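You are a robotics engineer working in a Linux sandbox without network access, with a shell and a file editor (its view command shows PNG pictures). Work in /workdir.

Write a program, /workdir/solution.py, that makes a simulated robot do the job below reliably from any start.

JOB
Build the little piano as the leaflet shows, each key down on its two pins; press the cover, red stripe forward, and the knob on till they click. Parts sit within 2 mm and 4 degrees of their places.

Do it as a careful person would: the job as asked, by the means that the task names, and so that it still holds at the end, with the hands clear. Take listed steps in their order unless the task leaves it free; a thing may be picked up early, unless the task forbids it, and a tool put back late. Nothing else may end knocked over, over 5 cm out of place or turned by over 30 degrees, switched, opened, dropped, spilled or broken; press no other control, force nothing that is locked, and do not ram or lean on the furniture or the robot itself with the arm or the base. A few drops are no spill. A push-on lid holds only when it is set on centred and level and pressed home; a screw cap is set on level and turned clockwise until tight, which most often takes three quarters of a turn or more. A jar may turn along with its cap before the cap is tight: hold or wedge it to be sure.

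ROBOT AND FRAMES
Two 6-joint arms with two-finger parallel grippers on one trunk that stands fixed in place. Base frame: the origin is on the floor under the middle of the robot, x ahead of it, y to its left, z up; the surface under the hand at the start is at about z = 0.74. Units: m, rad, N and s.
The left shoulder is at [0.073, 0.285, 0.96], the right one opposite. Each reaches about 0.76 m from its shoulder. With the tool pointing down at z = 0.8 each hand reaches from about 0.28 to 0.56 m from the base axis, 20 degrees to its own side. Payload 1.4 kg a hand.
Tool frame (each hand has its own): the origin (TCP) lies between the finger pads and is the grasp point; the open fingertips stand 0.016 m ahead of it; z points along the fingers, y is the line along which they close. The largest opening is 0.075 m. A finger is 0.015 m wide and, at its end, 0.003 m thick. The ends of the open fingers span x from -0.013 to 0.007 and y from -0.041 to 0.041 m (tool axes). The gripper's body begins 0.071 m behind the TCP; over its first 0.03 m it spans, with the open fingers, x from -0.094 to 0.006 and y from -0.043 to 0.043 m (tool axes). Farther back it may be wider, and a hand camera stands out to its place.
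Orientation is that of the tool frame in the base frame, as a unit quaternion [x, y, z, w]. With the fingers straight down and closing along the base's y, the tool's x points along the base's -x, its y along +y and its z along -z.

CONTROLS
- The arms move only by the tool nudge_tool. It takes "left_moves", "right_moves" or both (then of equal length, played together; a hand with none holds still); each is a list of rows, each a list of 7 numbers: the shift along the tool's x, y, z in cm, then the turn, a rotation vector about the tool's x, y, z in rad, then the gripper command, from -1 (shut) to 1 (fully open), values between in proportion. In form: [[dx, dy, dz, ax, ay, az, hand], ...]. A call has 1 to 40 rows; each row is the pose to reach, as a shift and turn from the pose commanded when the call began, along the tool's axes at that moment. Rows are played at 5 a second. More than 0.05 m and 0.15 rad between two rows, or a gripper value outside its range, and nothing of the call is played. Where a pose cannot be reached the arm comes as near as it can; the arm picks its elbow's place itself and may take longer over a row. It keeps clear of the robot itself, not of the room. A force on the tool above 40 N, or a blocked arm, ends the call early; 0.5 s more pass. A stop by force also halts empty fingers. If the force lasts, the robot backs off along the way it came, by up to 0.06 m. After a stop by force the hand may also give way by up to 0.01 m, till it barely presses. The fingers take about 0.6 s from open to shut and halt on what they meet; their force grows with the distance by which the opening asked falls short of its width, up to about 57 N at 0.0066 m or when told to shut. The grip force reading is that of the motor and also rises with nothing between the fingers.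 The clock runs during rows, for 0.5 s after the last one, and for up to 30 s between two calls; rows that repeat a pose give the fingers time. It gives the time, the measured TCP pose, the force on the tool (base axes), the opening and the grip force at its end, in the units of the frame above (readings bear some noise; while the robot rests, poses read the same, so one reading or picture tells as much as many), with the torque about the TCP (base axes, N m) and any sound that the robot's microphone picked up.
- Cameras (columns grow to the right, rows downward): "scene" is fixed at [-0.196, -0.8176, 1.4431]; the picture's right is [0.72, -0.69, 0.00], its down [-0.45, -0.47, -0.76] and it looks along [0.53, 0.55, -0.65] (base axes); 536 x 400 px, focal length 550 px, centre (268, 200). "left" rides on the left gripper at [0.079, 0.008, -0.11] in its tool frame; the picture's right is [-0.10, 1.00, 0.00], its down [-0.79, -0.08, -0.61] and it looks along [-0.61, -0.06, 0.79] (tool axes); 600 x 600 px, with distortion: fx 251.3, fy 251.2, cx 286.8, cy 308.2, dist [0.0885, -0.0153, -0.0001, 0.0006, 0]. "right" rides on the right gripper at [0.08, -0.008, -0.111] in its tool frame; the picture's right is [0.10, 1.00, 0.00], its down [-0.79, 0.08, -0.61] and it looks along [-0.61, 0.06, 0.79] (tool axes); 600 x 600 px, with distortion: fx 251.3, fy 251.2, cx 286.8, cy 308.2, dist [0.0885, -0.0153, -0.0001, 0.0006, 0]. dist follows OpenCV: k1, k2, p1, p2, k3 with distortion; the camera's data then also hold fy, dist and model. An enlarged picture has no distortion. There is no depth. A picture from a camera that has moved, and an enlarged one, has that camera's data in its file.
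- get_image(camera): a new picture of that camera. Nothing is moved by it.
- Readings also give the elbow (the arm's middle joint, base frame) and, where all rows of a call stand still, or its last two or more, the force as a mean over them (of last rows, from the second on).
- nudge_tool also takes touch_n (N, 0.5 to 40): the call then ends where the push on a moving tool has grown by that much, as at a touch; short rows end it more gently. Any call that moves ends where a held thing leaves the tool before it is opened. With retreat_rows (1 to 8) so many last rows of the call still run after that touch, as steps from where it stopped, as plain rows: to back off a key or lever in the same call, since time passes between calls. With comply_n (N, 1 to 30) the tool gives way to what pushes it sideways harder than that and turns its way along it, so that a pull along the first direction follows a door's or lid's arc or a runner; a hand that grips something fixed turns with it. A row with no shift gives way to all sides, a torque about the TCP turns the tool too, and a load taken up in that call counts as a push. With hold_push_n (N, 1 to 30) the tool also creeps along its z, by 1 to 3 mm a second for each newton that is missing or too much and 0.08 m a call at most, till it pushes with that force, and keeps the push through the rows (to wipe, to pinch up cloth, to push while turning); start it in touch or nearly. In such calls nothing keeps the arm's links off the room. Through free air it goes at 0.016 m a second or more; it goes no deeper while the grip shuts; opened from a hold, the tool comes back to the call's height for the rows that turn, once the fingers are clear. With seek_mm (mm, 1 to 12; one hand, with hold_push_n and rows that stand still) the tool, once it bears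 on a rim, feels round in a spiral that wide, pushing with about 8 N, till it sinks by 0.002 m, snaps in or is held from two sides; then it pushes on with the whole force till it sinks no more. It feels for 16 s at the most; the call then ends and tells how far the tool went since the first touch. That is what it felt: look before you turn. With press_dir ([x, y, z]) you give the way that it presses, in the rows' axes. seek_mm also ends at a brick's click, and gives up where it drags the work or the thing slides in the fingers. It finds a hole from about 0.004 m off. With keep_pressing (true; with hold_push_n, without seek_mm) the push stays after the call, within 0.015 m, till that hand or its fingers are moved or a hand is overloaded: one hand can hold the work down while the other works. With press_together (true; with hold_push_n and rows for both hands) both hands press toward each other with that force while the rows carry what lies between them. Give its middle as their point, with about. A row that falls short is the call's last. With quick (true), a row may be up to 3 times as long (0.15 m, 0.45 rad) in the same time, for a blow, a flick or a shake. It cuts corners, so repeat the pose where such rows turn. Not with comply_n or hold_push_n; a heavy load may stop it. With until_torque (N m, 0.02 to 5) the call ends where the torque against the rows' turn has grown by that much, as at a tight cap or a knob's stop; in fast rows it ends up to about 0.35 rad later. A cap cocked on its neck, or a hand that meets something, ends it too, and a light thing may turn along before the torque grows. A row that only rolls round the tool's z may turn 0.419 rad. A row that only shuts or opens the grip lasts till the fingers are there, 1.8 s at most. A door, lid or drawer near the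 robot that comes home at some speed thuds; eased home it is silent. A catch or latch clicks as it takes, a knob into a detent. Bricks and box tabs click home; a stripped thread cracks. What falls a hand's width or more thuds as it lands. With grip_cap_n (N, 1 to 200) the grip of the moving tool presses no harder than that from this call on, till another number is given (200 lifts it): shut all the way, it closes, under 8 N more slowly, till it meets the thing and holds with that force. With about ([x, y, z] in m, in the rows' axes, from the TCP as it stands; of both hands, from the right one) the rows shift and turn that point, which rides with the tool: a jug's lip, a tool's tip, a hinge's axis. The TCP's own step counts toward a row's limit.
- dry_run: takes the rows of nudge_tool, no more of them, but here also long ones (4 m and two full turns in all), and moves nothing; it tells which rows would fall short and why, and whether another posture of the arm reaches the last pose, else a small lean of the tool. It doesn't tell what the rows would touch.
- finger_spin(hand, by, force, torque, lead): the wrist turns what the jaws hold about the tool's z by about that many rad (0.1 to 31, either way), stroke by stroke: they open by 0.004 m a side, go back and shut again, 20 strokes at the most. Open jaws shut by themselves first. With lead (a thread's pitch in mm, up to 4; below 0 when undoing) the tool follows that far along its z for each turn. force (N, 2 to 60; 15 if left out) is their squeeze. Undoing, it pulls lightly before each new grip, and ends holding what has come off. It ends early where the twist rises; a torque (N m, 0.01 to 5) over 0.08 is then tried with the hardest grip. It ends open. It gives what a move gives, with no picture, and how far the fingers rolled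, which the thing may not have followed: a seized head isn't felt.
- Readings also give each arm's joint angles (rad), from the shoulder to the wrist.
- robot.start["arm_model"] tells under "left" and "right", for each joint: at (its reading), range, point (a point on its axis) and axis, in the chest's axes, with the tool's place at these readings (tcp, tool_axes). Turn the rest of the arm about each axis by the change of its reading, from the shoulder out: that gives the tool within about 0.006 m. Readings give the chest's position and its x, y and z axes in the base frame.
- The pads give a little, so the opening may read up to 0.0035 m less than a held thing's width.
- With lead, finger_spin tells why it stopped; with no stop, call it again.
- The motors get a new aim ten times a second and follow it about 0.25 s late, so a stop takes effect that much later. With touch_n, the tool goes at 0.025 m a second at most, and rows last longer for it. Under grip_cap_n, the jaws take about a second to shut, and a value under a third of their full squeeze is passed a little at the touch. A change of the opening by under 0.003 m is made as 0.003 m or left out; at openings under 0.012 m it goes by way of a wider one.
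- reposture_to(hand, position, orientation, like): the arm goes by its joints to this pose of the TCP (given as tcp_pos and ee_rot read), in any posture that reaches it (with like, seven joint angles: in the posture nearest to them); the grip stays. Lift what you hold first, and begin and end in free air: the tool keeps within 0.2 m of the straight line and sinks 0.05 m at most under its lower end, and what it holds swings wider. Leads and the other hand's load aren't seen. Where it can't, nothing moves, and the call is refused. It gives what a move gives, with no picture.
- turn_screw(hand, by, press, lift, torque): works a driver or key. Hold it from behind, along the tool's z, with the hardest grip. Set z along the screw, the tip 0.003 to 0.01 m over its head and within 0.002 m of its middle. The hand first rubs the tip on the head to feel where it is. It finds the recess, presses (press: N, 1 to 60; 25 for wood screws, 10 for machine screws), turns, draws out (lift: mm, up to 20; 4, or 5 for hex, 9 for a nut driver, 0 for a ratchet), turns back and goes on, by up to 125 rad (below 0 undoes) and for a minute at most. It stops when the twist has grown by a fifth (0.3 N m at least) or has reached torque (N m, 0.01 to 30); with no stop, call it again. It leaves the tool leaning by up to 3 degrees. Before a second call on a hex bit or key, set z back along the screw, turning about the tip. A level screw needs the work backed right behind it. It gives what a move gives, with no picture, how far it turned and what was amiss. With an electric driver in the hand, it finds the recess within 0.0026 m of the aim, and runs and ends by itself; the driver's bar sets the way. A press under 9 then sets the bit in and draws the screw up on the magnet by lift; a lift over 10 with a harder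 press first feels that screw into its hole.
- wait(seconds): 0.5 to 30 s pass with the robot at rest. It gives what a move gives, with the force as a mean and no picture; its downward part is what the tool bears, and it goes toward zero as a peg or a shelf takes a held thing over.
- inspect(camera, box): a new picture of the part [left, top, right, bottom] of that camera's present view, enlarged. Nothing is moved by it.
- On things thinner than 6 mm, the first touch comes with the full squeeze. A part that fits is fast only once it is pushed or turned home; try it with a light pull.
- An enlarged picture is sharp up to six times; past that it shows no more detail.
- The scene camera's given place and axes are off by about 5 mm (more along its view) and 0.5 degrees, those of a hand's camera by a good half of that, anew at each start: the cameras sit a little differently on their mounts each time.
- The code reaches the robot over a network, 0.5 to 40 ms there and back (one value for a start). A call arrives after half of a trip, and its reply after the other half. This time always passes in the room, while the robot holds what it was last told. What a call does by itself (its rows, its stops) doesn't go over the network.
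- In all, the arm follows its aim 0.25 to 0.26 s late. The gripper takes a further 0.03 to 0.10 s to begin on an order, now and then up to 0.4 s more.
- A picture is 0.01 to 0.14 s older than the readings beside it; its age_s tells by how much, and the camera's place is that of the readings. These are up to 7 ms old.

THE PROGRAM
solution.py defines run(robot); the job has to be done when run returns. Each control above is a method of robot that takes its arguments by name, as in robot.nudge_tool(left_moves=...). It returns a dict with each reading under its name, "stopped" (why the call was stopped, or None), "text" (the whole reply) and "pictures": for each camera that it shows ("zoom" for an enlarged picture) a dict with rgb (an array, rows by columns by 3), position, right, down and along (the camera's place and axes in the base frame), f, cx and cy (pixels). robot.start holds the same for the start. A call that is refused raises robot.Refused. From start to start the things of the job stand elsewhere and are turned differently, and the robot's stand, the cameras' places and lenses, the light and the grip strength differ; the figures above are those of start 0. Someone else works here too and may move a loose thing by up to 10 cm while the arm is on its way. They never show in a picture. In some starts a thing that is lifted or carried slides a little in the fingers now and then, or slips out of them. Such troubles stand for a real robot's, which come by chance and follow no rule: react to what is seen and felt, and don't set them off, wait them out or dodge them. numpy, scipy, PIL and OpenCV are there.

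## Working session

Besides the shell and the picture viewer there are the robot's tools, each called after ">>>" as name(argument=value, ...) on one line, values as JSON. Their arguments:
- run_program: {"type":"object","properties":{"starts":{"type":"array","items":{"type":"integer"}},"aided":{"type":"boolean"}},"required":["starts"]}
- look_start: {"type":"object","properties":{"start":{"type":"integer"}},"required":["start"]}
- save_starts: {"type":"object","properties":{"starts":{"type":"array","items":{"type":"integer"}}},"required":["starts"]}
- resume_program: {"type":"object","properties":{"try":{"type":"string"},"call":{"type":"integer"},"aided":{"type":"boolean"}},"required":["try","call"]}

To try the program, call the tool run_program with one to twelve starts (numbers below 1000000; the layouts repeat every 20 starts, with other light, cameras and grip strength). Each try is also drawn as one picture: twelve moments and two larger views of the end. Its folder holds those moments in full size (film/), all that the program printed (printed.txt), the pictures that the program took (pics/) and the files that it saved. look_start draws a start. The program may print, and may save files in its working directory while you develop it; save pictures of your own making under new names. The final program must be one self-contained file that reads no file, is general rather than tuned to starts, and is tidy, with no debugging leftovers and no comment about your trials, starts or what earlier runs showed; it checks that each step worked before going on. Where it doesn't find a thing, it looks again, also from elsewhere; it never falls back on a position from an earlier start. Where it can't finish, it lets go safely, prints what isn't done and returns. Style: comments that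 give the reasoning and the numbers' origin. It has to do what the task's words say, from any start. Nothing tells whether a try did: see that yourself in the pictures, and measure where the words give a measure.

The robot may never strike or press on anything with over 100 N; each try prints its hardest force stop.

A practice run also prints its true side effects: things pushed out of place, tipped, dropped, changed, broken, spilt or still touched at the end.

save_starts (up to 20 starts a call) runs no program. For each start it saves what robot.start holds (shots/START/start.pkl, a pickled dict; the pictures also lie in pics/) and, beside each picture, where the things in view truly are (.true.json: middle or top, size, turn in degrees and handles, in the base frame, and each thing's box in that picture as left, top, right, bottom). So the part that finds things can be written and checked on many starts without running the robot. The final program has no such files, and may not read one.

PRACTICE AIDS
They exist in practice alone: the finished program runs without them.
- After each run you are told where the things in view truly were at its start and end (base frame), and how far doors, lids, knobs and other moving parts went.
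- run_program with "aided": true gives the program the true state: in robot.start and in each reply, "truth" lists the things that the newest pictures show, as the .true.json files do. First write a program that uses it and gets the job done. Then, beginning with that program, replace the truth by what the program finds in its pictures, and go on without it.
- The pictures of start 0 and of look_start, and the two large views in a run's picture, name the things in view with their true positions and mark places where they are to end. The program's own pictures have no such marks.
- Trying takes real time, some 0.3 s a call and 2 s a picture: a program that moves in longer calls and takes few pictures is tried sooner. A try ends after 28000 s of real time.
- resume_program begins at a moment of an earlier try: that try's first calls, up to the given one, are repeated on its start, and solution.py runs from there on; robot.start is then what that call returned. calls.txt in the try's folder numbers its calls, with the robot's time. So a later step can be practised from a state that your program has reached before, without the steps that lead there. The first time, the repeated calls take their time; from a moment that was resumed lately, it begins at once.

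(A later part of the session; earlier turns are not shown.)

```bash
cd /workdir; cat src/g_bench.py src/h_plan.py
```

```text
# ----------------------------------------------------------------------------------------
# Learning the robot's errors and where things lie
# ----------------------------------------------------------------------------------------

class Stuck(Exception):
    """The job cannot go on."""


class Bench:
    """The two arms and what is known of the table."""

    def __init__(self, robot):
        self.arms = [Arm(robot, "left"), Arm(robot, "right")]
        self.bed = None                     # its pose in the base frame
        self.placed = np.zeros(3)           # where its middle was left for the work
        self.piano = [(BED, np.eye(4))]     # the bed and the parts that are on it
        self.loose = []                     # sightings
        self.random = np.random.default_rng(0)      # so that a try that has failed is not just repeated
        self.fallen = False                 # whether the part in work may lie any way up
        self.clutter = []                   # points on the trays where something unknown lies
        self.phantoms = []                  # where that part seemed to lie, but the fingers met nothing
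        self.floors = []                    # outlines that are known to lie within a tray
        self.near, self.far = 0., math.inf  # x of the table's edge, and x beyond which the leaflet may stand

    @property
    def obstacles(self):
        return [(shape, self.bed @ P) for shape, P in self.piano]

    # -- getting about

    def other(self, arm):
        return self.arms[arm is self.arms[0]]

    def rise(self, arm, height):
        """Lifts the tool straight up to height, or as far as it can go."""
        T = arm.tool
        lifts = [dz for dz in np.linspace(height - T[2, 3], 0, 6) if dz > 3 and arm.margin(shift(z=dz) @ T) > 0]
        if lifts:
            arm.move(shift(z=lifts[0]) @ T, 20.)

    def park(self, arm):
        rest = downward(260, math.copysign(430, arm.base[1]), 980)
        if np.linalg.norm(arm.tool[:3, 3] - rest[:3, 3]) > 50:
            self.rise(arm, CLEAR_HEIGHT)
            arm.move(rest)

    def go(self, arm, T):
        """Brings arm to T, over everything on the table, with the other arm out of the way."""
        self.park(self.other(arm))
        if np.linalg.norm((arm.tool - T)[:2, 3]) > 25:
            self.rise(arm, CLEAR_HEIGHT)
        arm.move(T)

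    def look_at(self, point, distance=350., roll=0., slant=0., least_lean=0., arms=None):
        """A view of point from the nearer arm that can give one, or None."""
        for arm in sorted(arms or self.arms, key=lambda arm: np.linalg.norm(arm.base[:2] - point[:2])):
            T = arm.viewpoint((*point[:2], LEVEL + 10), distance, roll, slant, least_lean)
            if T is not None:
                self.go(arm, T)
                return View(arm)
        return None

    # -- the bed

    def seek_bed(self):
        """Looks for the bed where it was last, and then all over the room between the arms."""
        points = [(400, -30), (330, -150), (330, 100), (480, -150), (480, 100)]
        if self.bed is not None:
            points.insert(0, self.bed[:2, 3])
        for roll in (0., 0.7):
            for point in points:
                view = self.look_at(np.array(point), roll=roll)
                fit = view and view.find_bed(self.piano, point, 200, view.arm.load)
                if fit:
                    self.bed = fit.pose
                    return
        raise Stuck("the key bed is not to be found")

    def fit_fingers(self, arm, close_ups):
        """The camera's true place on the hand, from the fingers' outlines. It is off by some mm."""
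        guess, body = inv(MOUNT[arm.side]), gripper(arm.width)
        fits = [Fit(close_ups, body[:2], guess, [3, 3, 3, .005, .005, .005], [(PALM, guess)], (7, 5, 3, 2, 2),
                    MOUNT[arm.side][:3, 3], guess @ shift(dx, dy)) for dx in (-5, 0, 5) for dy in (-2, 2)]
        fit = max(fits, key=lambda fit: fit.shares.sum())
        log('fingers', arm.side, fit.shares * 100, brief(MOUNT[arm.side] @ fit.pose))  #D
        return inv(fit.pose)

    def bed_views(self, arm):
        """Motor angles with the bed's pose in the camera, from postures that differ in every joint."""
        views, close_ups = [], []
        for distance, roll, slant, lean in ((330, 0, 0, 0), (260, 0.8, 0.25, 0), (260, -0.8, -0.25, 0),
                                            (300, 0, 0, 0.5), (230, -1.2, 0, 0), (230, 1.2, 0, 0)):
            middle = apply(self.bed, BED_MIDDLE)
            view = self.look_at(middle, distance, roll, slant, lean, [arm])
            fit = view and view.find_bed(self.piano, middle, 130)
            if fit:
                views.append((arm.q.copy(), fit.seen))
                self.bed = fit.pose
            if view and len(close_ups) < 4:
                close_ups.append(arm.enlarged((190, 230, 390, 430)))
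            log('bed view', arm.side, fit and fit.score)  #D
        return views, self.fit_fingers(arm, close_ups)

    def calibrate(self):
        """Finds each joint's offset, such that all views of the bed agree on one level pose.

        The readings are up to 6 degrees off; afterwards the views agree within about a millimetre.
        If they do not, the bed has been moved in between, and they are taken again.
        """
        for _ in range(3):
            self.seek_bed()
            views, mounts = zip(*[self.bed_views(arm) for arm in self.arms])
            if min(map(len, views)) < 4:
                continue

            def mount(x, k):        # the fingers tell the turn less well than the place
                return mounts[k] @ shift(z=150) @ twist(x[10 + 12 * k:16 + 12 * k]) @ shift(z=-150)

            def misfits(x):
                bed = inv(flat(x[0], x[1], LEVEL + x[3], x[2]))
                return np.array([untwist(bed @ arm.forward(q + x[4 + 12 * k:10 + 12 * k]) @ mount(x, k) @ seen)
                                 for k, arm in enumerate(self.arms) for q, seen in views[k]])

            spread = np.r_[1., ([0.04] * 6 + [0.5] * 3 + [0.006] * 3) * 2]
            x = least_squares(lambda x: np.r_[x[3:] / spread, (misfits(x) / [1.2, 1.2, 1, .004, .004, .004]).ravel()],
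                              np.r_[self.bed[:2, 3], yaw_of(self.bed), np.zeros(25)], loss="soft_l1", x_scale="jac").x
            errors = np.linalg.norm(misfits(x)[:, :3], axis=1)
            log('calibrated', errors, x[3], x[4:10] * 1e3, x[16:22] * 1e3)  #D
            if np.sort(errors)[-2] < 4.5:
                for k, arm in enumerate(self.arms):
                    arm.offsets, arm.mount = x[4 + 12 * k:10 + 12 * k], mount(x, k)
                self.bed = flat(x[0], x[1], LEVEL + x[3], x[2])
                return
        raise Stuck("the views of the key bed do not agree")

    # -- the loose parts

    def enter(self, seen):
        """Notes a sighting. One at the same place from another view confirms it."""
        for old in self.loose:
            if old.part is seen.part and np.linalg.norm(old.middle - seen.middle) < 8:
                self.loose.remove(old)
                seen.views += old.views
                if seen.part is SHARP:
                    seen.lead += math.copysign(old.lead, old.pose[:3, 1] @ seen.pose[:3, 1])
                    if seen.lead < 0:
                        seen.pose, seen.lead = old.pose, -seen.lead
                break
        self.loose.append(seen)

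    def lose(self, seen):
        """Notes that a part has fallen or been upset near seen."""
        self.loose = [other for other in self.loose if other is not seen] + [seen]
        seen.views, self.fallen = 0, True

    def sightings(self, part):
        """Those seen from two places, which no picture on the leaflet can be; the surest first."""
        return sorted((seen for seen in self.loose if seen.part is part and seen.views > 1),
                      key=lambda seen: -seen.views - seen.score)

    def missing(self, parts):
        return [part for part in set(parts) if len(self.sightings(part)) < parts.count(part)]

    def survey(self, point, wanted, **viewpoint):
        view = self.look_at(np.array(point), **viewpoint)
        if view:
            found = view.loose_parts(point, 210, wanted, self.obstacles)
            log('survey', np.array(point), viewpoint, *['%s%d/%d' % (s.part.name, 100 * s.score, 100 * s.lead) for s in found])  #D
            keep('survey', view, [view.picture], point)  #D
            for seen in found:
                self.enter(seen)

    @property
    def table(self):
        """Points from which all of the table within reach is seen."""
        return [np.array([x, self.bed[1, 3] + dy]) for dy in (-300, 300, 0, -450, 450) for x in (320, 480)]

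    def seek(self, parts, places):
        """Looks over places, from one side after the other, till parts are found lying upright."""
        for viewpoint in ({}, dict(roll=1.2, distance=320.), dict(roll=-1.2, distance=320.),
                          dict(roll=0.7, slant=0.2, distance=300.)):
            for point in places:
                if self.missing(parts):
                    self.survey(point, self.missing(parts), **viewpoint)
            for seen in [seen for seen in self.loose if seen.views == 1]:
                if seen in self.loose and seen.part in self.missing(parts):
                    self.survey(seen.middle[:2], self.missing(parts), **{**viewpoint, "distance": 280.})
        return not self.missing(parts)

    def take_stock(self):
        """Finds all parts. The trays lie about 0.3 m to either side of the bed."""
        x, y, _ = apply(self.bed, BED_MIDDLE)
        parts = [part for part, _ in STEPS]
        trays = [(x + dx, y + dy) for dy in (290, -300) for dx in (-50, 50)]
        if not self.seek(parts, trays) and not self.seek(parts, self.table):
            raise Stuck("not found: " + ", ".join(part.name for part in self.missing(parts)))
        self.loose = [seen for part in set(parts) for seen in self.sightings(part)[:parts.count(part)]]
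        points = np.vstack([seen.outline for seen in self.loose])
        self.floors = [ConvexHull(side) for side in (points[points[:, 1] > y], points[points[:, 1] < y]) if len(side)]
        self.near = min(apply(self.bed, BED.corners)[:, 0].min(), points[:, 0].min() - 25)
        self.far = max([x + 180] + [seen.middle[0] + 45 for seen in self.loose])

# ----------------------------------------------------------------------------------------
# Choosing grasps, and a place for the bed
# ----------------------------------------------------------------------------------------

FINGERTIP = 16.
HOVER = 55.                 # from this far above a grasp the camera sees the whole part
PITCHES = np.array([0, 10, -10, 20, -20, 28]) * DEG
SLANTS = np.array([0, 6, -6, 11, -11, 16, -16]) * DEG
REGRASP_COST = 6.
# Corners of the hand's bulk in the tool frame: fingers' backs, body and camera.
BULK = np.array([(x, side * y, z) for x, y, z in ((-60, 50, -60), (6, 50, -60), (-94, 43, -71), (105, 30, -100))
                 for side in (-1, 1)])


def grasp_pose(hold, heading, pitch, slant=0.):
    """The tool's pose with its fingertips at hold. Pitch leans it along heading, slant across."""
    return flat(*hold, heading) @ turn(x=slant) @ turn(y=math.pi - pitch) @ shift(z=-FINGERTIP)


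def grasp_on(part, backward, pitch, slant=0.):
    """The fingers close across the part, and the camera rides over one end of it.

    A key is put in with the camera over its front. The cover is held off its middle, which
    brings its near end into the picture.
    """
    hold = part.hold - (18 * part.long_axis * (-1) ** backward if part is COVER else 0)
    return grasp_pose(hold, part.heading + math.pi * backward, pitch, slant)


def pin_shape():
    pins = Shape(9.)
    for part, seat in STEPS:
        for (x, y, z), height in zip(apply(seat, part.holes), part.pins):
            pins.add(drum(x, y, 2, 0, z + height, 4), WHITE, edges="none")
    return pins


def hand_points(opening):
    """Points on the outlines of the fingers and on the near side of the hand's bulk."""
    fingers = [apply(P, shape.edges[::5, :3]) for shape, P in gripper(opening)[:2]]
    return np.vstack([*fingers, BULK, HAND_HULL[:6], [(x, y, -59) for x in (-94, -45, 7) for y in range(-66, 67, 22)]])


class Relief:
    """The height of the table and of the things on it, in cells of 2 mm."""

    CORNER, CELLS = np.array([50, -700]), np.array([350, 700])

    def __init__(self, things):
        x, y = (low + 1 + 2. * np.arange(n) for low, n in zip(self.CORNER, self.CELLS))
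        eye, grid = shift(z=1e5) @ turn(x=math.pi), np.stack(np.meshgrid(x, -y, [1e5 - LEVEL]), -1)
        depth = cast([(shape, inv(eye) @ P) for shape, P in things], grid.reshape(-1, 3))[0]
        self.height = np.maximum(1e5 - depth, TABLE).reshape(grid.shape[:2])
        self.grown = cv2.dilate(self.height, np.ones((3, 3)))

    def gaps(self, points, grown=False):
        """How far points are above it; grown widens each thing by one cell."""
        x, y = np.moveaxis(np.clip((points[..., :2] - self.CORNER) / 2, 0, self.CELLS - 1).astype(int), -1, 0)
        return points[..., 2] - (self.grown if grown else self.height)[y, x]


class Way:
    """A way to pick a part up."""

    def __init__(self, cost, arm, seen, backward, pitch, slant, spin):
        self.cost, self.arm, self.seen, self.slant, self.spin = cost, arm, seen, slant, spin
        self.grasp = grasp_on(seen.part, backward, pitch)
        self.approach = grasp_on(seen.part, backward, pitch, slant)
        self.note = '%s back%d pitch%d slant%d cost%.1f' % (arm.side, backward, round(pitch / DEG), round(slant / DEG), cost)  #D

    @property
    def pick(self):
        """The tool's pose. The knob has no front, so its own turn is left out."""
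        T = self.seen.pose
        return (flat(*T[:3, 3], self.spin) if self.seen.part.round else T) @ self.approach


class Planner(Bench):
    @property
    def known(self):
        return self.obstacles + [(seen.part.shape, seen.pose) for seen in self.loose if seen.views > 1]

    def relief(self):
        return Relief(self.known + [(pin_shape(), self.bed)])

    def strain(self, arm, T):
        """A cost for working at T and just above it; infinite if that is out of reach."""
        # The leaflet stands behind the farthest things, and leans back by a quarter of its height.
        bulk = apply(T, BULK)
        if (bulk[:, 0] > self.far + 0.25 * (bulk[:, 2] - LEVEL)).any():
            return math.inf
        margin = arm.margin(T)
        if margin > 0.1:
            margin = min(margin, arm.margin(shift(z=HOVER) @ T) + 0.1)
        stretch = max(0., arm.solve(T)[1] - 485)        # a nearly straight arm lands badly
        return max(0., 0.8 - margin) ** 2 * 2 + (stretch / 12) ** 2 if margin > 0.1 else math.inf

    def ways_to_pick(self, seen, any_end=False):
        part, ways = seen.part, []
        for arm in self.arms:
            if np.linalg.norm((seen.middle - arm.base)[:2]) > 720:
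                continue
            bearing = math.atan2(*(seen.middle - arm.base)[1::-1])
            for backward in (0, 1) if any_end or part is COVER else (0,):
                for pitch in PITCHES:
                    options = []
                    for slant in SLANTS:
                        way = Way((pitch / 0.3) ** 2 + (slant / 0.2) ** 2, arm, seen, backward, pitch, slant, bearing - 90 * DEG)
                        if all(way.cost < other.cost for other in options):
                            way.cost += self.strain(arm, way.pick) + 10 * (arm.clearance(way.pick) < seen.refused + 4)
                            options.append(way)
                    ways += [way for way in sorted(options, key=lambda way: way.cost)[:1] if way.cost < math.inf]
        return sorted(ways, key=lambda way: way.cost)

    def best_way(self, ways, target):
        """The cheapest of ways that also reaches target with the part, as (cost, way)."""
        best = math.inf, None
        for way in ways:
            if way.cost >= best[0]:
                break
            T = target @ way.grasp
            stretch = max(0., way.arm.solve(shift(z=20) @ T)[1] - 470)      # the pins call for more care than a pick
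            cost = way.cost + self.strain(way.arm, T) + (stretch / 20) ** 2
            if cost < best[0]:
                best = cost, way
        return best

    def placeable(self, part, target):
        return any(self.strain(arm, target @ grasp_on(part, backward, pitch)) < math.inf
                   for pitch in PITCHES for arm in self.arms for backward in range(1 + (part is COVER)))

    def finger_room(self, seen):
        """The gap beside a part where it is gripped, up to 30 mm."""
        part, gaps = seen.part, [30.]
        for other in self.loose:
            if other is not seen and other.views > 1:
                points = apply(inv(seen.pose) @ other.pose, other.part.outline) - part.hold
                gaps += list(np.abs(points[np.abs(points @ part.long_axis) < 35] @ part.short_axis) - part.width / 2)
        return min(gaps)

    def spots(self, seen, behind=False):
        """Places on the trays' floors, or behind the bed, to set a part down 18 mm clear of all else."""
        part, floors = seen.part, [(floor, LEVEL) for floor in self.floors]
        if behind:
            floors.append((ConvexHull(apply(self.bed, box(-130, 100, 110, 160, 0, 0))[:, :2]), TABLE))
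        others = [other.outline for other in self.loose if other is not seen and other.views > 1]
        taken = cKDTree(np.vstack(others + [apply(self.bed, BED_OUTLINE)[:, :2]] + self.clutter))
        for floor, z in floors:
            step, heading = 12 if behind else 25, 0. if z == LEVEL else yaw_of(self.bed)
            xs, ys = (np.arange(low + 10, high, step) for low, high in zip(floor.min_bound, floor.max_bound))
            for x, y, yaw in product(xs, ys, heading + np.arange(12) * 30 * DEG):
                spot = Sighting(part, flat(x, y, z, yaw) @ shift(-part.middle[0], -part.middle[1]), 1.)
                points = spot.outline
                if ((points @ floor.equations[:, :2].T + floor.equations[:, 2]).max() < 5
                        and taken.query(points)[0].min() > 18):
                    yield spot

    def best_detour(self, seen, target):
        """For a part that no grasp brings to target: a way to pick it up, and a spot from which one does."""
        ways, best = self.ways_to_pick(seen, any_end=True), (math.inf, None, None)
        for spot in self.spots(seen):
            cost, way = self.best_way(ways, spot.pose)
            cost += 0.002 * np.linalg.norm(spot.middle - seen.middle)
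            if cost < best[0]:
                best = min(best, (cost + self.best_way(self.ways_to_pick(spot), target)[0], way, spot),
                           key=lambda option: option[0])
        return best[1:]

    def crowding(self, bed):
        """How far the bed at this pose would reach into the trays, which end up to 30 mm beyond the parts."""
        points = apply(inv(bed), np.vstack([apply(seen.pose, seen.part.outline) for seen in self.loose if seen.views > 1]))
        gaps = np.maximum(BED.corners.min(0) - points, points - BED.corners.max(0))[:, :2].max(1)
        return max(0., 34 - gaps.min())

    def bed_costs(self, steps):
        """A function that tells how hard steps would be with the bed at a given pose."""
        spare = {part: self.sightings(part) for part, _ in steps}
        picks = [(part, seat, self.ways_to_pick(spare[part].pop(0))) for part, seat in steps if spare[part]]

        def cost(bed):
            total = 0.
            for part, seat, ways in picks:
                direct = self.best_way(ways, bed @ seat)[0]
                total += min(direct, REGRASP_COST) if direct < math.inf or self.placeable(part, bed @ seat) else 100
            return total
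        return cost

    def best_bed_pose(self, cost):
        """Where to put the bed: facing the robot, and no nearer to the table's edge than things lie now."""
        middle = apply(self.bed, BED_MIDDLE)
        options = []
        for yaw in np.arange(-120, -59, 10) * DEG:
            nearest = self.near - apply(turn(z=yaw), BED.corners - BED_MIDDLE)[:, 0].min() + 10
            for x in np.arange(max(nearest, 280), max(nearest, middle[0]) + 20, 30):
                for y in middle[1] + np.array([0, -15, 15, -30, 30, -45, 45]):
                    T = flat(x, y, self.bed[2, 3], yaw) @ shift(*-BED_MIDDLE)
                    effort = 0.4 * self.crowding(T) + 0.003 * np.linalg.norm(middle[:2] - (x, y)) + (yaw + 90 * DEG) ** 2
                    options.append((effort, T))
        best = math.inf, None
        for effort, T in sorted(options, key=lambda option: option[0]):
            if effort < min(best[0], 4):
                best = min(best, (effort + cost(T), T), key=lambda option: option[0])
        return best
```

```bash
cd /workdir; sed -n 1,250p src/i_work.py
```

```text
# ----------------------------------------------------------------------------------------
# Handling
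# ----------------------------------------------------------------------------------------

TIP = np.array([[0, 0, FINGERTIP]])
TIP_CORNERS = np.array([(x, 0, z) for x, z in ((6, 16), (-4.4, 16), (-11.7, 8.7))])
RIM_SEEN = 0.11             # contrast of a rim under a key; shadows alone stay below 0.1
PRESS = 28.                 # N; push fits need up to 30, and the arm presses a little harder than told
# The bed is dragged by a cheek: hold, width, cost, and the key that would leave no room for a finger.
HANDLES = [((-117.4, 14, 20), 44.8, 0., 0), ((101.4, 14, 20), 12.8, 1., 7)]


def squared(grasp, part):
    """The grasp once the pads have drawn the part to their middle and set it square."""
    y = part.short_axis * np.sign(part.short_axis @ grasp[:3, 1])
    z = unit(grasp[:3, 2] - y * (y @ grasp[:3, 2]))
    return pose(np.array([np.cross(y, z), y, z]).T, grasp[:3, 3] - y * (y @ grasp[:3, 3]))


def hole_errors(part, T):
    """Where each hole is, from where it belongs; T is the part's pose from its seat."""
    return apply(T, part.holes) - part.holes


class Worker(Planner):
    # -- the bed

    def track_bed(self, view, others=(), pictures=None):
        """Measures the bed from nearby; False if it is not where it was."""
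        pivot = apply(inv(self.bed), view.arm.tool[:3, 3]) * [1, 1, 0] + [0, 0, KEY_LEVEL]

        def refined(guess):
            return view.fit(self.piano, guess, [3, 3, 2, .008, .008, .015], others, WIDE[1:], pivot=pivot, pictures=pictures)

        fit = refined(self.bed)
        if fit.score < 0.7:         # from another posture it may have seemed to lie a centimetre off
            starts = [shift(x, y) for x, y in product((0, -9, 9), repeat=2)]
            rough = view.fit(self.piano, self.bed, [12, 12, 3, .01, .01, .06], others, WIDE, starts, pivot)
            fit = max(fit, refined(rough.pose), key=lambda fit: fit.score)
        log('   bed', fit.shares * 100, brief(inv(self.bed) @ fit.pose))  #D
        keep('bed', view, pictures or [view.picture], len(self.piano), self.bed, fit.pose, fit.score, view.arm.part and view.arm.part.name, view.arm.grasp)  #D
        if fit.score > FAIR:
            self.bed = fit.pose
        return fit.score > FAIR

    def bed_path(self, goal):
        """Poses that lead the bed to goal. It is turned where its corners (154 mm out) have room."""
        start, end = apply(self.bed, BED_MIDDLE), apply(goal, BED_MIDDLE)
        yaw = yaw_of(self.bed)
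        angle = wrap(yaw_of(goal) - yaw)
        stops = [(*start, yaw), (*end, yaw + angle)]
        if abs(angle) > 15 * DEG:
            y = np.concatenate([seen.outline[:, 1] for seen in self.loose])
            right, left = y[y < start[1]].max(initial=-1e3) + 180, y[y > start[1]].min(initial=1e3) - 180
            hub = max(end[0], self.near + 135), np.clip(end[1], right, left) if right < left else (left + right) / 2, end[2]
            stops[1:1] = [(*hub, yaw), (*hub, yaw + angle)]
        path = []
        for a, b in zip(np.array(stops), np.array(stops[1:])):
            count = math.ceil(max(np.linalg.norm(b[:2] - a[:2]) / 10, abs(b[3] - a[3]) / 0.07, 1))
            path += [flat(*a + (b - a) * (i + 1) / count) @ shift(*-BED_MIDDLE) for i in range(count)]
        return path

    def best_stroke(self, path, clearance):
        """The arm and grasp that carry the bed farthest along path, with the width there and that part of path.

        The hand keeps clearance from the robot's body.
        """
        options = []
        handles = [handle for *handle, key in HANDLES if key >= len(self.piano) - 1]
        for arm, (hold, width, cost), heading, pitch in product(self.arms, handles, (90 * DEG, -90 * DEG), PITCHES[:5]):
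            grasp = grasp_pose(hold, heading, pitch)
            clear = takewhile(lambda T: arm.clearance(T @ grasp) > clearance, [self.bed] + path)
            strains = list(takewhile(math.isfinite, (self.strain(arm, T @ grasp) for T in clear)))
            if len(strains) > 2:
                cost += (pitch / 0.3) ** 2 + np.mean(strains) + (len(strains) <= len(path)) * (12 - 8 * len(strains) / len(path))
                options.append((cost, arm, grasp, width, path[:len(strains) - 1]))
        return min(options, key=lambda option: option[0])[1:] if options else None

    def drag_bed(self, arm, grasp, width, path):
        """One stroke along path. The bed slides on its feet."""
        log('stroke', arm.side, width, brief(grasp), len(path), len(path))  #D
        self.go(arm, shift(z=HOVER) @ self.bed @ grasp)
        arm.jaws(width + 18)
        before = self.bed
        if not self.track_bed(View(arm)) or np.linalg.norm(untwist(inv(before) @ self.bed)[:3]) > 15:
            return
        arm.settle(shift(z=20) @ self.bed @ grasp, TIP, (3, 4), 3)
        arm.glide(self.bed @ grasp, 4.)
        arm.jaws(0)
        if abs(arm.width - width + 1.5) < 4:
            grasp = inv(self.bed) @ arm.tool
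            arm.play([arm.joints(T @ grasp) for T in path + path[-1:]])
            for _ in range(3):          # the soft arm trails under the bed's friction
                if arm.halted:
                    break
                tip, aim = apply(arm.tool, TIP)[0], apply(path[-1] @ grasp, TIP)[0]
                lag, angle = np.clip(aim - tip, -15, 15)[:2], yaw_of(path[-1] @ grasp @ inv(arm.tool))
                log('   lag', lag, angle / DEG, arm.reply[arm.side + '_wrist_force'])  #D
                arm.play([arm.solve(flat(*tip[:2] + lag, 0, 0.7 * angle) @ shift(*-tip[:2]) @ arm.command)[0]] * 3)
            arm.play([arm.q] * 3)
            self.bed = path[-1]
        arm.jaws(width + 14)
        arm.glide(shift(z=30) @ arm.tool, 6.)
        self.rise(arm, CLEAR_HEIGHT)

    def place_bed(self):
        """Turns the bed to face the robot, where both arms reach it well."""
        cost, clearance = self.bed_costs(STEPS[len(self.piano) - 1:]), 15
        for _ in range(6):
            least, goal = self.best_bed_pose(cost)
            log('bed at', brief(self.bed), cost(self.bed), 'goal', brief(goal), least)  #D
            stroke = cost(self.bed) > least + 1.5 and self.best_stroke(self.bed_path(goal), clearance)
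            if not stroke:
                break
            before = self.bed
            self.drag_bed(*stroke)
            self.seek_bed()
            if np.abs(self.bed - before)[:2].max() < 8 and abs(yaw_of(inv(before) @ self.bed)) < 5 * DEG:
                clearance += 15     # the robot may not have let its hand come that close
        self.placed = apply(self.bed, BED_MIDDLE)

    # -- picking up

    def see_again(self, way):
        """Looks at the part that the hand hovers over. False if it no longer lies as it did."""
        seen, view = way.seen, View(way.arm)
        again = view.examine(seen.part, seen.pose, self.obstacles, (0, -6, 6))
        if again.score < GOOD:      # from another posture it may have seemed to lie a centimetre off
            guesses = [seen.pose @ shift(*side * seen.part.short_axis) for side in (-12, 0, 12)]
            rough = max((view.fit_lying(seen.part, T, self.obstacles, (0, -10, 10)) for T in guesses), key=lambda s: s.score)
            again = view.examine(seen.part, rough.pose, self.obstacles, (0, -6, 6))
        log('   again', again.score, again.lead, brief(inv(seen.pose) @ again.pose), again.pose[2, 3])  #D
        if again.score < GOOD:
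            seen.views = 0
            return False
        same_way = seen.part.round or again.pose[:3, 1] @ seen.pose[:3, 1] > 0
        if not same_way and again.lead < seen.lead / 2:
            again.pose, same_way = reversed_pose(seen.part, again.pose), True
        seen.pose, seen.lead = again.pose, max(seen.lead, again.lead)
        if seen.part not in PUSH_FITS:
            seen.rim = view.rim_contrast(seen.part, seen.pose)
            log('   rim', seen.rim)  #D
        return same_way

    def see_closer(self, way):
        """A last look from just above the part, which takes out what the arm erred on its way down."""
        seen, view = way.seen, View(way.arm)
        pictures = [view.close_up(apply(seen.pose, seen.part.shape.corners))]
        starts = view.likely_slips(pictures[0], seen.pose, SHARP.middle, 0.01)[:1] if seen.part is SHARP else [np.eye(4)]
        spread = np.r_[1.5 + 2.5 * seen.part.long_axis[:2], 1.5, .005, .005, 1e-3 if seen.part.round else .01]
        fit = view.fit(seen.part.body, seen.pose, spread, self.obstacles, WIDE[1:] if seen.part in WHITES else NARROW, starts, seen.part.middle, pictures)
        log('   closer', fit.score, brief(inv(seen.pose) @ fit.pose))  #D
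        keep('closer', view, pictures, seen.part.name, seen.pose, fit.pose, fit.score)  #D
        if fit.score > FAIR:
            seen.pose = fit.pose
        return fit.shares.max() > GOOD      # its sides are still where they were

    def let_go(self, arm, room):
        """Opens the fingers by room and lifts them off the part."""
        arm.part = None
        arm.jaws(arm.gripped + 2 + room)        # the pads have given by about 2 mm
        arm.glide(shift(z=30) @ arm.tool, 4.)

    def pick(self, way):
        """Picks a part up; False if that failed."""
        arm, seen, part = way.arm, way.seen, way.seen.part
        room = np.clip(self.finger_room(seen) - 6, 7, 20)       # a finger is up to 6 mm thick there
        log('pick', part.name, way.note, 'room', room)  #D
        self.go(arm, shift(z=HOVER) @ way.pick)
        arm.jaws(part.width + room)
        if not self.see_again(way):
            return False
        above = shift(z=part.high[2] - part.hold[2] + 5)
        arm.settle(above @ way.pick, TIP, (room / 6, 4), 4)
        if not self.see_closer(way):
            return False
        if seen.rim > RIM_SEEN and seen.prised < RIM / 3:
            self.prise(way, seen.pose)
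            return False
        for tolerance in (1.8, 2.3, math.inf):
            arm.glide(way.pick, 3.)
            log('   at pick', (apply(arm.tool, TIP) - apply(way.pick, TIP))[0])  #D
            if arm.halted:
                seen.refused = arm.clearance(way.pick)
                arm.glide(shift(z=30) @ arm.tool, 4.)
                return False
            if abs((apply(arm.tool, TIP) - apply(way.pick, TIP))[0, 2]) < tolerance:
                break
            arm.glide(above @ way.pick, 4.)
            arm.settle(above @ way.pick, TIP, (room / 6, 2), 3)
        grasp = squared(inv(way.pick @ inv(way.approach)) @ arm.tool, part)
        if way.slant:
            arm.jaws(part.width + 0.5)      # tips the part square to the pads before they press hard
        arm.take(part, grasp)
        log('   width', arm.width, brief(grasp))  #D
        if not -5 < arm.width - part.width < 2.5:
            self.let_go(arm, room)
            self.lose(seen)
            return False
        gripped = arm.tool
        arm.glide(shift(z=25) @ gripped, 4.)
        if self.tray_hangs(way):
            arm.glide(gripped, 4.)
            self.let_go(arm, room)
            self.prise(way, gripped @ inv(grasp))
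            return False
        self.loose.remove(seen)
        return True

    def tray_hangs(self, way):
        """Whether a rim that ran under the key's rear hole is still there now that the key is lifted."""
        arm, seen = way.arm, way.seen
        if seen.rim < RIM_SEEN or seen.prised > 5:
            return False
        steps = View(arm).rim_steps(seen.part, arm.tool @ inv(arm.grasp), 55)
        log('   hangs', seen.rim, np.linalg.norm(steps, axis=2).max(1) * 100)  #D
        return np.linalg.norm(steps, axis=2).max() > 0.6 * seen.rim

    def prise(self, way, T):
        """Works a key at T up off the rim that is wedged in its rear hole.

        The fingertips stand on the rim and grip it there. Rolled about one of them, it comes up
        by about 3 mm, and the tray feels no pull.
        """
        arm, part = way.arm, way.seen.part

        def rolled(tool, side, angle):
            pivot = pose(T[:3, :3], apply(tool, TIP)[0]) @ shift(side * (part.width / 2 + 3))
            return pivot @ turn(y=side * angle) @ inv(pivot) @ tool

        options = product([T @ grasp_pose((0, REAR_PIN, RIM), 90 * DEG, pitch) for pitch in PITCHES[:3]], (-1, 1))
        tool, side = max(options, key=lambda option: min(0.7, *(arm.margin(rolled(*option, angle)) for angle in (0, 0.6))))
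        log('   prise', brief(inv(T) @ tool), side, [round(arm.margin(rolled(tool, side, a)), 2) for a in (0, 0.6)])  #D
        arm.settle(shift(z=17) @ tool, TIP, (1.5, 3), 3)
        arm.glide(shift(z=-7) @ tool, 3.)
        arm.take(part, inv(T) @ arm.tool)
        tool = arm.tool
        log('   on rim', apply(inv(T) @ tool, TIP), arm.width)  #D
        lead = np.zeros(2)          # against the soft arm's drift, which would drag the tray
        for angle, height in ((0.2, -4), (0.4, -4), (0.6, -4), (0.6, 6), (0.4, 6), (0.2, 6), (0, 6), (0, 4)):
            goal = rolled(tool, side, angle)
            arm.glide(shift(*lead, height) @ goal)
            lead += 0.5 * (apply(goal, TIP) - apply(arm.tool, TIP))[0, :2]
        self.let_go(arm, 9)
        way.seen.prised += 1

    def fit_held(self, view, pictures):
        """Measures how the part sits in the fingers. It can slide along them and swing between them."""
        arm, part = view.arm, view.arm.part
        guess, pivot = arm.tool @ inv(arm.grasp), apply(arm.grasp, (0, 0, 10))
```

```bash
cd /workdir; sed -n 251,480p src/i_work.py
```

```text
        along, across = part.long_axis, part.short_axis

        def spread(slide, sink, swing):
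            return np.r_[0.6 + slide * along + (0, 0, sink), ((0.01 + swing * across)[:2]), 1e-3 if part.round else 0.01]

        if part is SHARP:
            fit = max((view.fit(part.body, guess, spread(6, 1, 0.05), (), (3, 2, 2), [start], pivot, pictures[1:])
                       for start in view.likely_slips(pictures[1], guess, pivot, 0.45)[:4]), key=lambda fit: fit.support.prod())
        else:
            fit = view.fit(part.body, guess, spread(1.5, 0.5, 0.007), self.obstacles, WIDE[1:], pivot=pivot, pictures=pictures)
            log('   held', fit.shares * 100, fit.support, brief(inv(guess) @ fit.pose))  #D
            if fit.score < 0.65:
                starts = [shift(*pivot) @ turn(*angle * across) @ shift(*slide * along - pivot)
                          for angle in (0, 0.1, -0.1, 0.2, -0.2, 0.35, -0.35) for slide in (0, 6, -6)]
                moved = view.fit(part.body, guess, spread(8, 3, 0.2), self.obstacles, WIDE[1:], starts, pivot, pictures)
                fit = moved if moved.shares.sum() > fit.shares.sum() + 0.25 else fit      # chance gains less
        log('   hold', fit.shares * 100, fit.support, brief(inv(guess) @ fit.pose))  #D
        keep('held', view, pictures, part.name, guess, fit.pose, fit.score)  #D
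        if fit.score > FAIR:
            arm.grasp = inv(fit.pose) @ arm.tool
        return fit.score > FAIR

    def set_down(self, arm, spot):
        """Lays the held part down on spot. False if something is in the way there."""
        T = spot.pose @ arm.grasp
        log('set down', brief(spot.pose))  #D
        self.go(arm, shift(z=HOVER) @ T)
        clutter = View(arm).clutter(spot)
        log('   clutter', len(clutter))  #D
        if len(clutter) > 15:
            self.clutter += clutter
            return False
        arm.settle(shift(z=20) @ T, TIP, (3, 4), 2)
        arm.glide(shift(z=-1) @ T)
        if arm.tool[2, 3] > T[2, 3] + 7:
            self.clutter.append(spot.middle[:2])
            self.rise(arm, CLEAR_HEIGHT)
            return False
        lying = arm.tool @ inv(arm.grasp)
        spot.pose, spot.views = flat(*lying[:2, 3], spot.pose[2, 3], yaw_of(lying)), 2
        self.loose.append(spot)
        self.let_go(arm, 12)
        return True

    def put_aside(self, arm):
        """Lays the held part down on the nearest free spot within reach."""
        held, relief, hand = Sighting(arm.part, arm.tool @ inv(arm.grasp), 1.), self.relief(), hand_points(arm.width + 14)

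        def cost(spot):
            T = spot.pose @ arm.grasp
            in_the_way = max(0., -relief.gaps(apply(T, hand), True).min()) + 1.5 * (spot.pose[2, 3] < LEVEL)
            return self.strain(arm, T) + 0.002 * np.linalg.norm(spot.middle - held.middle) + in_the_way

        for _ in range(6):
            spot = min(self.spots(held, behind=True), key=cost, default=None)
            if spot and cost(spot) < 12 and self.set_down(arm, spot):
                return spot
        raise Stuck("there is no room to lay the %s down" % arm.part.name)

    # -- putting in

    def over(self, arm, seat, height):
        """The tool's pose that holds its part height above seat."""
        return self.bed @ seat @ shift(z=height) @ arm.grasp

    def within_reach(self, arm, seat):
        """Whether the held part can be put in. Leaning by over 35 degrees, the hand would meet the piano."""
        poses = [self.over(arm, seat, height) for height in (0, 40)]
        return min(map(arm.margin, poses)) > 0 and -poses[0][2, 2] > math.cos(35 * DEG)

    def hover(self, arm, seat):
        """Where the held part is looked at. A sharp shows best against the white of E and F."""
        height = HOVER - 10
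        if arm.part is SHARP:
            eye = apply(arm.grasp, arm.mount[:3, 3])
            front = SHARP.low[1] + (SHARP.low[1] - eye[1]) * (height - KEY_HEIGHT) / eye[2]
            T = self.over(arm, shift(-PITCH, -54 - front, KEY_LEVEL), height)
            if arm.margin(T) > 0:
                return T
        return self.over(arm, seat, height)

    def measure(self, arm, seat, refit=True):
        """The held part's hole errors, with it and the bed seen in the same pictures.

        None if either is not seen.
        """
        view, corners = View(arm), arm.part.shape.corners
        pictures = [view.picture, view.close_up(apply(arm.tool @ inv(arm.grasp), corners[corners[:, 1] > -45]))]
        if not self.track_bed(view, arm.load, pictures):
            self.rise(arm, CLEAR_HEIGHT)
            self.seek_bed()
            return None
        if refit and not self.fit_held(view, pictures):
            return None
        errors = hole_errors(arm.part, inv(self.bed @ seat) @ arm.tool @ inv(arm.grasp))
        log('  holes', errors.ravel())  #D
        return errors

    def line_up(self, arm, seat):
        """Brings the holes right over their pins, whose points catch within about 1.5 mm."""
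        part = arm.part
        height = part.pins.max() + 4
        for n in range(8):
            if not self.within_reach(arm, seat):
                return False
            arm.settle(self.over(arm, seat, height), apply(inv(arm.grasp), part.holes), (0.5 if n else 2.5, 1.5), 4)
            errors = None if arm.halted else self.measure(arm, seat, part is not SHARP)
            if errors is None:
                return False
            if np.linalg.norm(errors[:, :2], axis=1).max() < 0.7 + 0.07 * n and np.abs(errors[:, 2] - height).max() < 2.5:
                return True
        return False

    def lower(self, arm, seat):
        """Slides the part down its pins as far as the fingers have room. True if it is on all of them."""
        part = arm.part
        height = max(0., part.beside + 0.7 - seat[2, 3] - apply(arm.grasp, TIP_CORNERS)[:, 2].min())
        arm.glide(self.over(arm, seat, height))
        log('   glide', height, hole_errors(part, inv(self.bed @ seat) @ arm.tool @ inv(arm.grasp)).ravel(), arm.reply[arm.side + '_wrist_force'])  #D
        errors = self.measure(arm, seat, part is not SHARP)
        if part in PUSH_FITS and errors is not None and errors[:, 2].max() > height + 4.5:
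            arm.press(12., seek_mm=4)       # their holes are tight, so it feels round for them
            log('   sought', arm.clicks)  #D
            if arm.clicks:
                return True
            errors = self.measure(arm, seat)
        if errors is None:
            return False
        # A pin that is not yet well inside its hole has to be right under it.
        allowed = np.where(errors[:, 2] < part.pins - 3, 2.5, 1.5)
        return (errors[:, 2] < height + 4.5).all() and (np.linalg.norm(errors[:, :2], axis=1) < allowed).all()

    def insert(self, arm, seat):
        """Brings the held part onto its pins. If it catches, it is tried again a little to the side."""
        for dx, dy in ((0, 0), (0, 0), (0, 1.2), (0, -1.2), (0.8, 0), (-0.8, 0)):
            aim = seat @ shift(dx, dy)
            if arm.halted or not self.within_reach(arm, seat):
                return False
            self.go(arm, self.hover(arm, seat))
            if self.measure(arm, seat) is not None and self.line_up(arm, aim):
                if self.lower(arm, aim):
                    return True
                arm.glide(shift(z=25) @ arm.tool, 3.)
        return False

    # -- making sure

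    def feel(self, arm, part, seat, grasp, point, force=0.):
        """How high a point of a part's top stands above its place, felt with shut fingertips.

        They are aimed 6 mm too low, which makes some 4 N; with force they then press that hard.
        """
        T = self.bed @ seat @ pose(grasp[:3, :3], (*point[:2], part.high[2])) @ shift(z=-FINGERTIP)
        arm.jaws(0)
        if np.linalg.norm((apply(arm.tool, TIP) - apply(T, TIP))[0, :2]) > 4:
            self.go(arm, shift(z=35) @ T)
            arm.settle(shift(z=20) @ T, TIP, (2, 3), 3)
        lowest = apply(T, TIP_CORNERS)[:, 2].min() - apply(T, TIP)[0, 2]
        arm.glide(shift(z=-6 - lowest) @ T, 3.)
        if force:
            arm.press(force)
        height = apply(inv(self.bed @ seat) @ arm.tool, TIP_CORNERS)[:, 2].min() - part.high[2]
        log('  felt', height, arm.clicks, arm.reply[arm.side + '_wrist_force'])  #D
        arm.glide(shift(z=25) @ arm.tool, 6.)
        return height

    def seat_part(self, arm, seat):
        """Lets go of the part that is on its pins and sees it home.

        None if it is home, else how high it has stayed above its seat.
        """
        part, grasp = arm.part, arm.grasp
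        if part not in PUSH_FITS:
            self.let_go(arm, 7)
            height = self.feel(arm, part, seat, grasp, (0, apply(grasp, TIP)[0, 1]))
            return None if abs(height) < 2.5 else height        # on a pin's point it stands 5 mm or more higher
        if not arm.clicks:
            arm.press(PRESS)
        log('  pressed', arm.clicks, hole_errors(part, inv(self.bed @ seat) @ arm.tool @ inv(grasp)).ravel())  #D
        self.let_go(arm, 7)
        for point in [*part.holes * 0.8, part.hold]:
            if not arm.clicks:
                height = self.feel(arm, part, seat, grasp, point, PRESS + 2)
        return None if arm.clicks or height < 1.5 else height

    def take_back(self, arm, part, grasp, T):
        """Grips a part that has stayed on top of its pins, at about T, and lifts it off."""
        arm.jaws(part.width + 9)
        arm.settle(shift(z=25) @ T @ grasp, TIP, (1.5, 3), 3)
        arm.glide(T @ grasp, 3.)
        if not arm.take(part, squared(inv(T) @ arm.tool, part)):
            arm.part, arm.gripped = part, part.width
            raise Slipped
        arm.glide(shift(z=30) @ arm.tool, 3.)

    def put_in(self, arm, seat):
        """Puts the held part in its seat; failing that, it is laid aside."""
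        part, arm.clicks = arm.part, 0
        for _ in range(3):
            if not self.insert(arm, seat):
                break
            grasp = arm.grasp
            height = self.seat_part(arm, seat)
            if height is None:
                return True
            self.take_back(arm, part, grasp, self.bed @ seat @ shift(z=max(height, 0)))
        self.put_aside(arm)
        return False

    def fetch(self, part, seat):
        """One try at bringing a part to its seat, if need be by way of a new grasp; True if it is home."""
        if np.linalg.norm(apply(self.bed, BED_MIDDLE) - self.placed) > 30:      # at first, or once it has been moved
            self.place_bed()
        target, spot = self.bed @ seat, None
        way = min((self.best_way(self.ways_to_pick(seen), target) for seen in self.sightings(part)),
                  key=lambda option: option[0])[1]
        if way is None:
            way, spot = self.best_detour(self.sightings(part)[0], target)
        if way is None:
            raise Stuck("the %s cannot be brought to its place" % part.name)
        if not self.pick(way):
            return False
        if not spot:
            return self.put_in(way.arm, seat)
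        if not self.set_down(way.arm, spot):
            self.put_aside(way.arm)
        return False
```

```bash
cd /workdir; cat src/j_fallen.py
```

```text
# ----------------------------------------------------------------------------------------
# Finding a part that has fallen and may lie any way up, on anything
# ----------------------------------------------------------------------------------------

def unlikeness(tones, paint):
    """0 for tones that a paint can show, from deep shade to a lamp's glare, and 1 for quite other ones."""
    colour, side = divmod(int(paint), 2)
    shades, glares = ((0.25, 1.3), (0.2, 1.)), (-15, 0, 15, 35) + (60, 100) * (colour == BOARD)
    if colour in (GLOSS, CAP, BLACK):
        shades, glares = ((0.3, 3.), (0.2, 2.)), (0,)
    elif colour == WHITE:
        shades, glares = ((0.45, 1.2), (0.18, 0.75)), (0,)
    shown = tone(np.maximum([shade * COLOURS[colour] + glare for shade in np.geomspace(*shades[side], 20)
                             for glare in glares], 0))
    hues = 0.14 if colour in (GLOSS, CAP) else 0.11 + 0.25 * np.linalg.norm(shown[:, 1:], axis=1).mean()
    tolerance = np.array([0.35, hues, hues])
    return np.minimum(cKDTree(shown / tolerance).query(tones / tolerance, distance_upper_bound=1)[0], 1) ** 2


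def unlike_floor(tones, floor, reach):
    """The same for the floor, which is whatever a quarter of the floor pixels at reach around look like."""
    padded = np.pad(np.where(floor[..., None], tones, 9), ((reach, reach), (reach, reach), (0, 0)), constant_values=9)
    costs = []
    for angle in np.arange(16) * math.pi / 8:
        x, y = round(reach * (1 + math.cos(angle))), round(reach * (1 + math.sin(angle)))
        step = tones - padded[y:y + len(tones), x:x + len(tones)]
        step[..., 0] -= np.clip(step[..., 0], -0.4, 0.15)       # shadows
        costs.append(((step / (0.35, 0.14, 0.14)) ** 2).sum(2))
    return np.minimum(np.sort(costs, axis=0)[3], 1)


class Evidence:
    """By how much each of a part's paints explains a view better than the known things do."""

    CELLS, SPAN = 380, 1.1          # a grid over the picture, and the tangent of half its angle

    def __init__(self, view, part, known):
        self.camera, ticks = view.camera, np.linspace(-self.SPAN, self.SPAN, self.CELLS)
        rays = np.stack(np.meshgrid(ticks, ticks, [1.]), -1)[:, :, 0]
        depth, paint = (a.reshape(rays.shape[:2]) for a in cast(view.blockers(known), rays.reshape(-1, 3)))
        pixels = view.picture.pixels(rays)
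        tones, inside = tone(view.picture.colours(pixels)), view.picture.inside(pixels, 2)
        tones[..., 1:] = cv2.GaussianBlur(tones[..., 1:], (0, 0), 1.)       # dark hues drown in grain
        tones[..., 1:] -= 0.6 * np.median(tones[inside & (paint // 2 == GRIPPER)], axis=0)[1:]     # they are about grey
        self.depth = depth * (inside & (paint // 2 != GRIPPER))
        expected = unlike_floor(tones, inside & (paint == 2 * FLOOR), round(10 + 1.2 * np.sort(part.size)[1]))
        for p in np.unique(paint[paint != 2 * FLOOR]):
            expected[paint == p] = unlikeness(tones[paint == p], p)
        self.gains = np.zeros((2 * len(COLOURS), *paint.shape), np.float32)
        colours = list(dict.fromkeys(solid[3][0] // 2 for solid in part.shape.solids))
        for colour, side in product(colours, (0, 1)):
            gain = expected - unlikeness(tones, 2 * colour + side)
            if colour == STRIPE or colour >= NOTE:      # small, but it tells which way is up
                gain += 2 * (gain - self.gains[2 * colours[0] + side])
            self.gains[2 * colour + side] = gain

    def at(self, points, paints, slack):
        """The gains at points that lie no more than slack behind the known things."""
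        points = apply(inv(self.camera), points)
        cells = (points[..., :2] / np.maximum(points[..., 2:], 1) / self.SPAN + 1) * (self.CELLS - 1) / 2
        x, y = np.moveaxis(np.clip(cells + 0.5, 0, self.CELLS - 1).astype(int), -1, 0)
        return self.gains[paints, y, x] * (points[..., 2] < self.depth[y, x] + slack)


def skin(part):
    """Some 1000 points spread over a part, with their normals and colours, as seen along its six axes."""
    step, rows = math.sqrt(part.size @ np.roll(part.size, 1) / 600), []
    for x, y in ((0, 0), (180, 0), (90, 0), (-90, 0), (0, 90), (0, -90)):
        T = shift(z=5000) @ turn(x * DEG, y * DEG) @ shift(*-part.middle)
        ticks = [((np.arange(n) + 0.5) / n - 0.5) * size for size in np.abs(T[:2, :3]) @ part.size
                 for n in [round(size / step)]]
        grid = np.stack(np.meshgrid(*ticks, [5000.]), -1).reshape(-1, 3)
        depth, paint = cast([(part.shape, T)], grid)
        points = apply(inv(T), grid * depth[:, None] / 5000)
        rows.append(np.c_[points, np.tile(-T[2, :3], (len(grid), 1)), paint // 2][paint > 1])
    rows = np.vstack(rows)
    if part.round:      # its wall is met by two of the six looks, which share the weight
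        wall = np.abs(rows[:, 5]) < 0.5
        rows[wall, 3:5] = rows[wall, :2] / np.abs(rows[wall, :2]).sum(1, keepdims=True)
    return rows[:, :3], rows[:, 3:6], rows[:, 6].astype(int)


class Hunt:
    """The search for a part's pose in several views of point."""

    def __init__(self, part, views, known, point):
        self.part, self.views, self.point, self.relief = part, views, point, Relief(known)
        self.evidence = [Evidence(view, part, known) for view in views]
        self.points, self.normals, self.colours = skin(part)
        self.random = np.random.default_rng(0)

    def gains(self, evidence, poses):
        """For each pose, the mean gain over the part's outline in one view."""
        turns = poses[:, :3, :3].transpose(0, 2, 1)
        points, normals = self.points @ turns + poses[:, None, :3, 3], self.normals @ turns
        facing = np.maximum(normals @ unit(evidence.camera[:3, 3] - points.mean(1))[..., None], 0)[..., 0]
        gains = evidence.at(points, 2 * self.colours + (normals[..., 2] < 0.5), 3)
        return (facing * gains).sum(1) / (len(self.points) / 4)

    def merit(self, poses):
        """The gain in all views, less a cost for floating above the known things or being sunk in them."""
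        gaps = self.relief.gaps(self.points @ poses[:, :3, :3].transpose(0, 2, 1) + poses[:, None, :3, 3])
        floating, sunk = np.maximum(np.quantile(gaps, 0.1, axis=1) - 4, 0), np.maximum(-gaps - 1, 0).mean(1)
        return np.mean([self.gains(e, poses) for e in self.evidence], axis=0) - 0.005 * floating - 0.1 * sunk

    def align(self, T):
        """Takes out the few millimetres by which the views disagree on a part at T."""
        for evidence in self.evidence:
            moves = np.array([shift(*evidence.camera[:3, :2] @ xy) for xy in product(np.arange(-3, 3.1, 0.5), repeat=2)])
            merits = self.gains(evidence, moves @ T) - 0.002 * (moves[:, :3, 3] ** 2).sum(1)
            evidence.camera = inv(moves[merits.argmax()]) @ evidence.camera

    def knob_axis(self, middle):
        """The knob fills about the same room any way up, but its outline's widths tell its axis."""
        x, y = np.meshgrid(*[np.arange(-22, 22.1, 0.5)] * 2)
        axes, misfits, r = Rotation.random(3000, self.random).as_matrix(), 0., np.hypot(x, y)
        for view in self.views:
            sight = pose(view.camera[:3, :3], middle)
            ray = unit(apply(inv(view.camera), middle))
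            sight = sight @ turn(-ray[1], ray[0])
            hues = tone(view.picture.colours(view.pixels(apply(sight, np.dstack([x, y, 0 * x])))))[..., 1:]
            inner, outer = np.median(hues[r < 6], axis=0), np.median(hues[r > 18], axis=0)
            alike = np.linalg.norm(hues - inner, axis=2) < np.linalg.norm(outer - inner) / 2
            knob = (cv2.morphologyEx(alike.astype(np.uint8), cv2.MORPH_OPEN, np.ones((7, 7))) > 0) & (r < 18) | (r < 1)
            ways = np.array([(math.cos(a), math.sin(a), 0) for a in np.arange(12) * 15 * DEG])
            along = np.abs(axes[:, :, 2] @ sight[:3, :3] @ ways.T)
            widths = KNOB.width * np.sqrt(1 - along ** 2) + KNOB.size[2] * along
            misfits += np.minimum(np.var(np.ptp(np.c_[x[knob], y[knob]] @ ways[:, :2].T, axis=0) - widths, axis=1), 6)
        return axes[misfits.argmin()]

    def knob_pose(self, middle):
        """Of the two ways along that axis, the one that has the hole in the underside."""
        centre, merit = pose(self.knob_axis(middle), middle), 0.
        poses = [centre @ turn(x=angle) @ shift(*-KNOB.middle) for angle in (0, math.pi)]
        for (view, evidence), (sign, T) in product(zip(self.views, self.evidence), zip((1, -1), poses)):
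            facing = unit(T[:3, 3] - view.camera[:3, 3]) @ T[:3, 2]
            if facing > 0.3:
                merit += sign * facing * (view.hole_darkness(view.picture, view.camera @ inv(evidence.camera) @ T, 1.4) - 0.07)
        log('   hole', merit)  #D
        return poses[int(merit < 0)]

    def climb(self, T, scale, rounds):
        """Improves T by trying random moves and keeping the mean of the best. Gives (merit, pose)."""
        spread = scale * np.r_[3 + 5 * self.part.long_axis, 0.05 + 0.3 * self.part.long_axis]
        centre = shift(*self.part.middle)
        for _ in range(rounds):
            moves = self.random.normal(size=(60, 6)) * spread
            best = moves[np.argsort(self.merit(T @ centre @ [twist(move) for move in moves] @ inv(centre)))[-10:]]
            T, spread = T @ centre @ twist(best.mean(0)) @ inv(centre), (spread + best.std(0)) / 2
        return self.merit(T[None])[0], T

    def ways_round(self, T):
        """The poses in which the part fills about the same room as at T."""
        centre = shift(*self.part.middle)
        return [T @ centre @ turn(z=end) @ turn(*roll * self.part.long_axis) @ inv(centre)
                for end in (0, math.pi) for roll in np.arange(4) * 90 * DEG]

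    def bars(self, far):
        """Rough poses: along the two lines, no farther out than far, that have the part's colour best."""
        paint = 2 * np.bincount(self.colours).argmax()

        def gain(points):
            gains = [np.maximum(e.at(points, paint, -4), e.at(points, paint + 1, -4)) for e in self.evidence]
            return np.mean(gains, axis=0) * (points[..., 2] > TABLE)

        ticks, count = np.arange(-150, 150, 4.), 6000
        grid = np.stack(np.meshgrid(ticks, ticks, np.arange(5, 80, 4.)), -1).reshape(-1, 3) + (*self.point[:2], TABLE)
        grid = grid[grid[:, 0] < far]
        seeds = self.random.choice(grid[np.argsort(gain(grid))[-600:]], count)
        angles = self.random.uniform(0, math.pi, count), self.random.normal(0, 0.12, count)
        turns = Rotation.from_euler("ZY", np.transpose(angles)).as_matrix()
        along = turns[:, :, 0] * self.part.size.max()
        middles = seeds + along * self.random.uniform(-0.45, 0.45, (count, 1))
        scores = gain(middles[:, None] + along[:, None] * np.linspace(-0.47, 0.47, 20)[:, None]).mean(1)
        first = scores.argmax()
        apart = np.linalg.norm(np.cross(middles - middles[first], turns[first, :, 0]), axis=1) > 15
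        along_x = turn(z=-self.part.heading) @ shift(*-self.part.middle)
        return [pose(turns[i], middles[i]) @ along_x for i in (first, np.where(apart, scores, -1).argmax())]

    def best(self, bars):
        tried = sorted((self.climb(T, 1., 9) for bar in bars for T in self.ways_round(bar)), key=lambda t: -t[0])
        tried = [self.climb(T, 0.5, 14) for _, T in tried[:4]]
        self.tried = sorted(tried, key=lambda t: -t[0])  #D
        return max(tried, key=lambda t: t[0])
```

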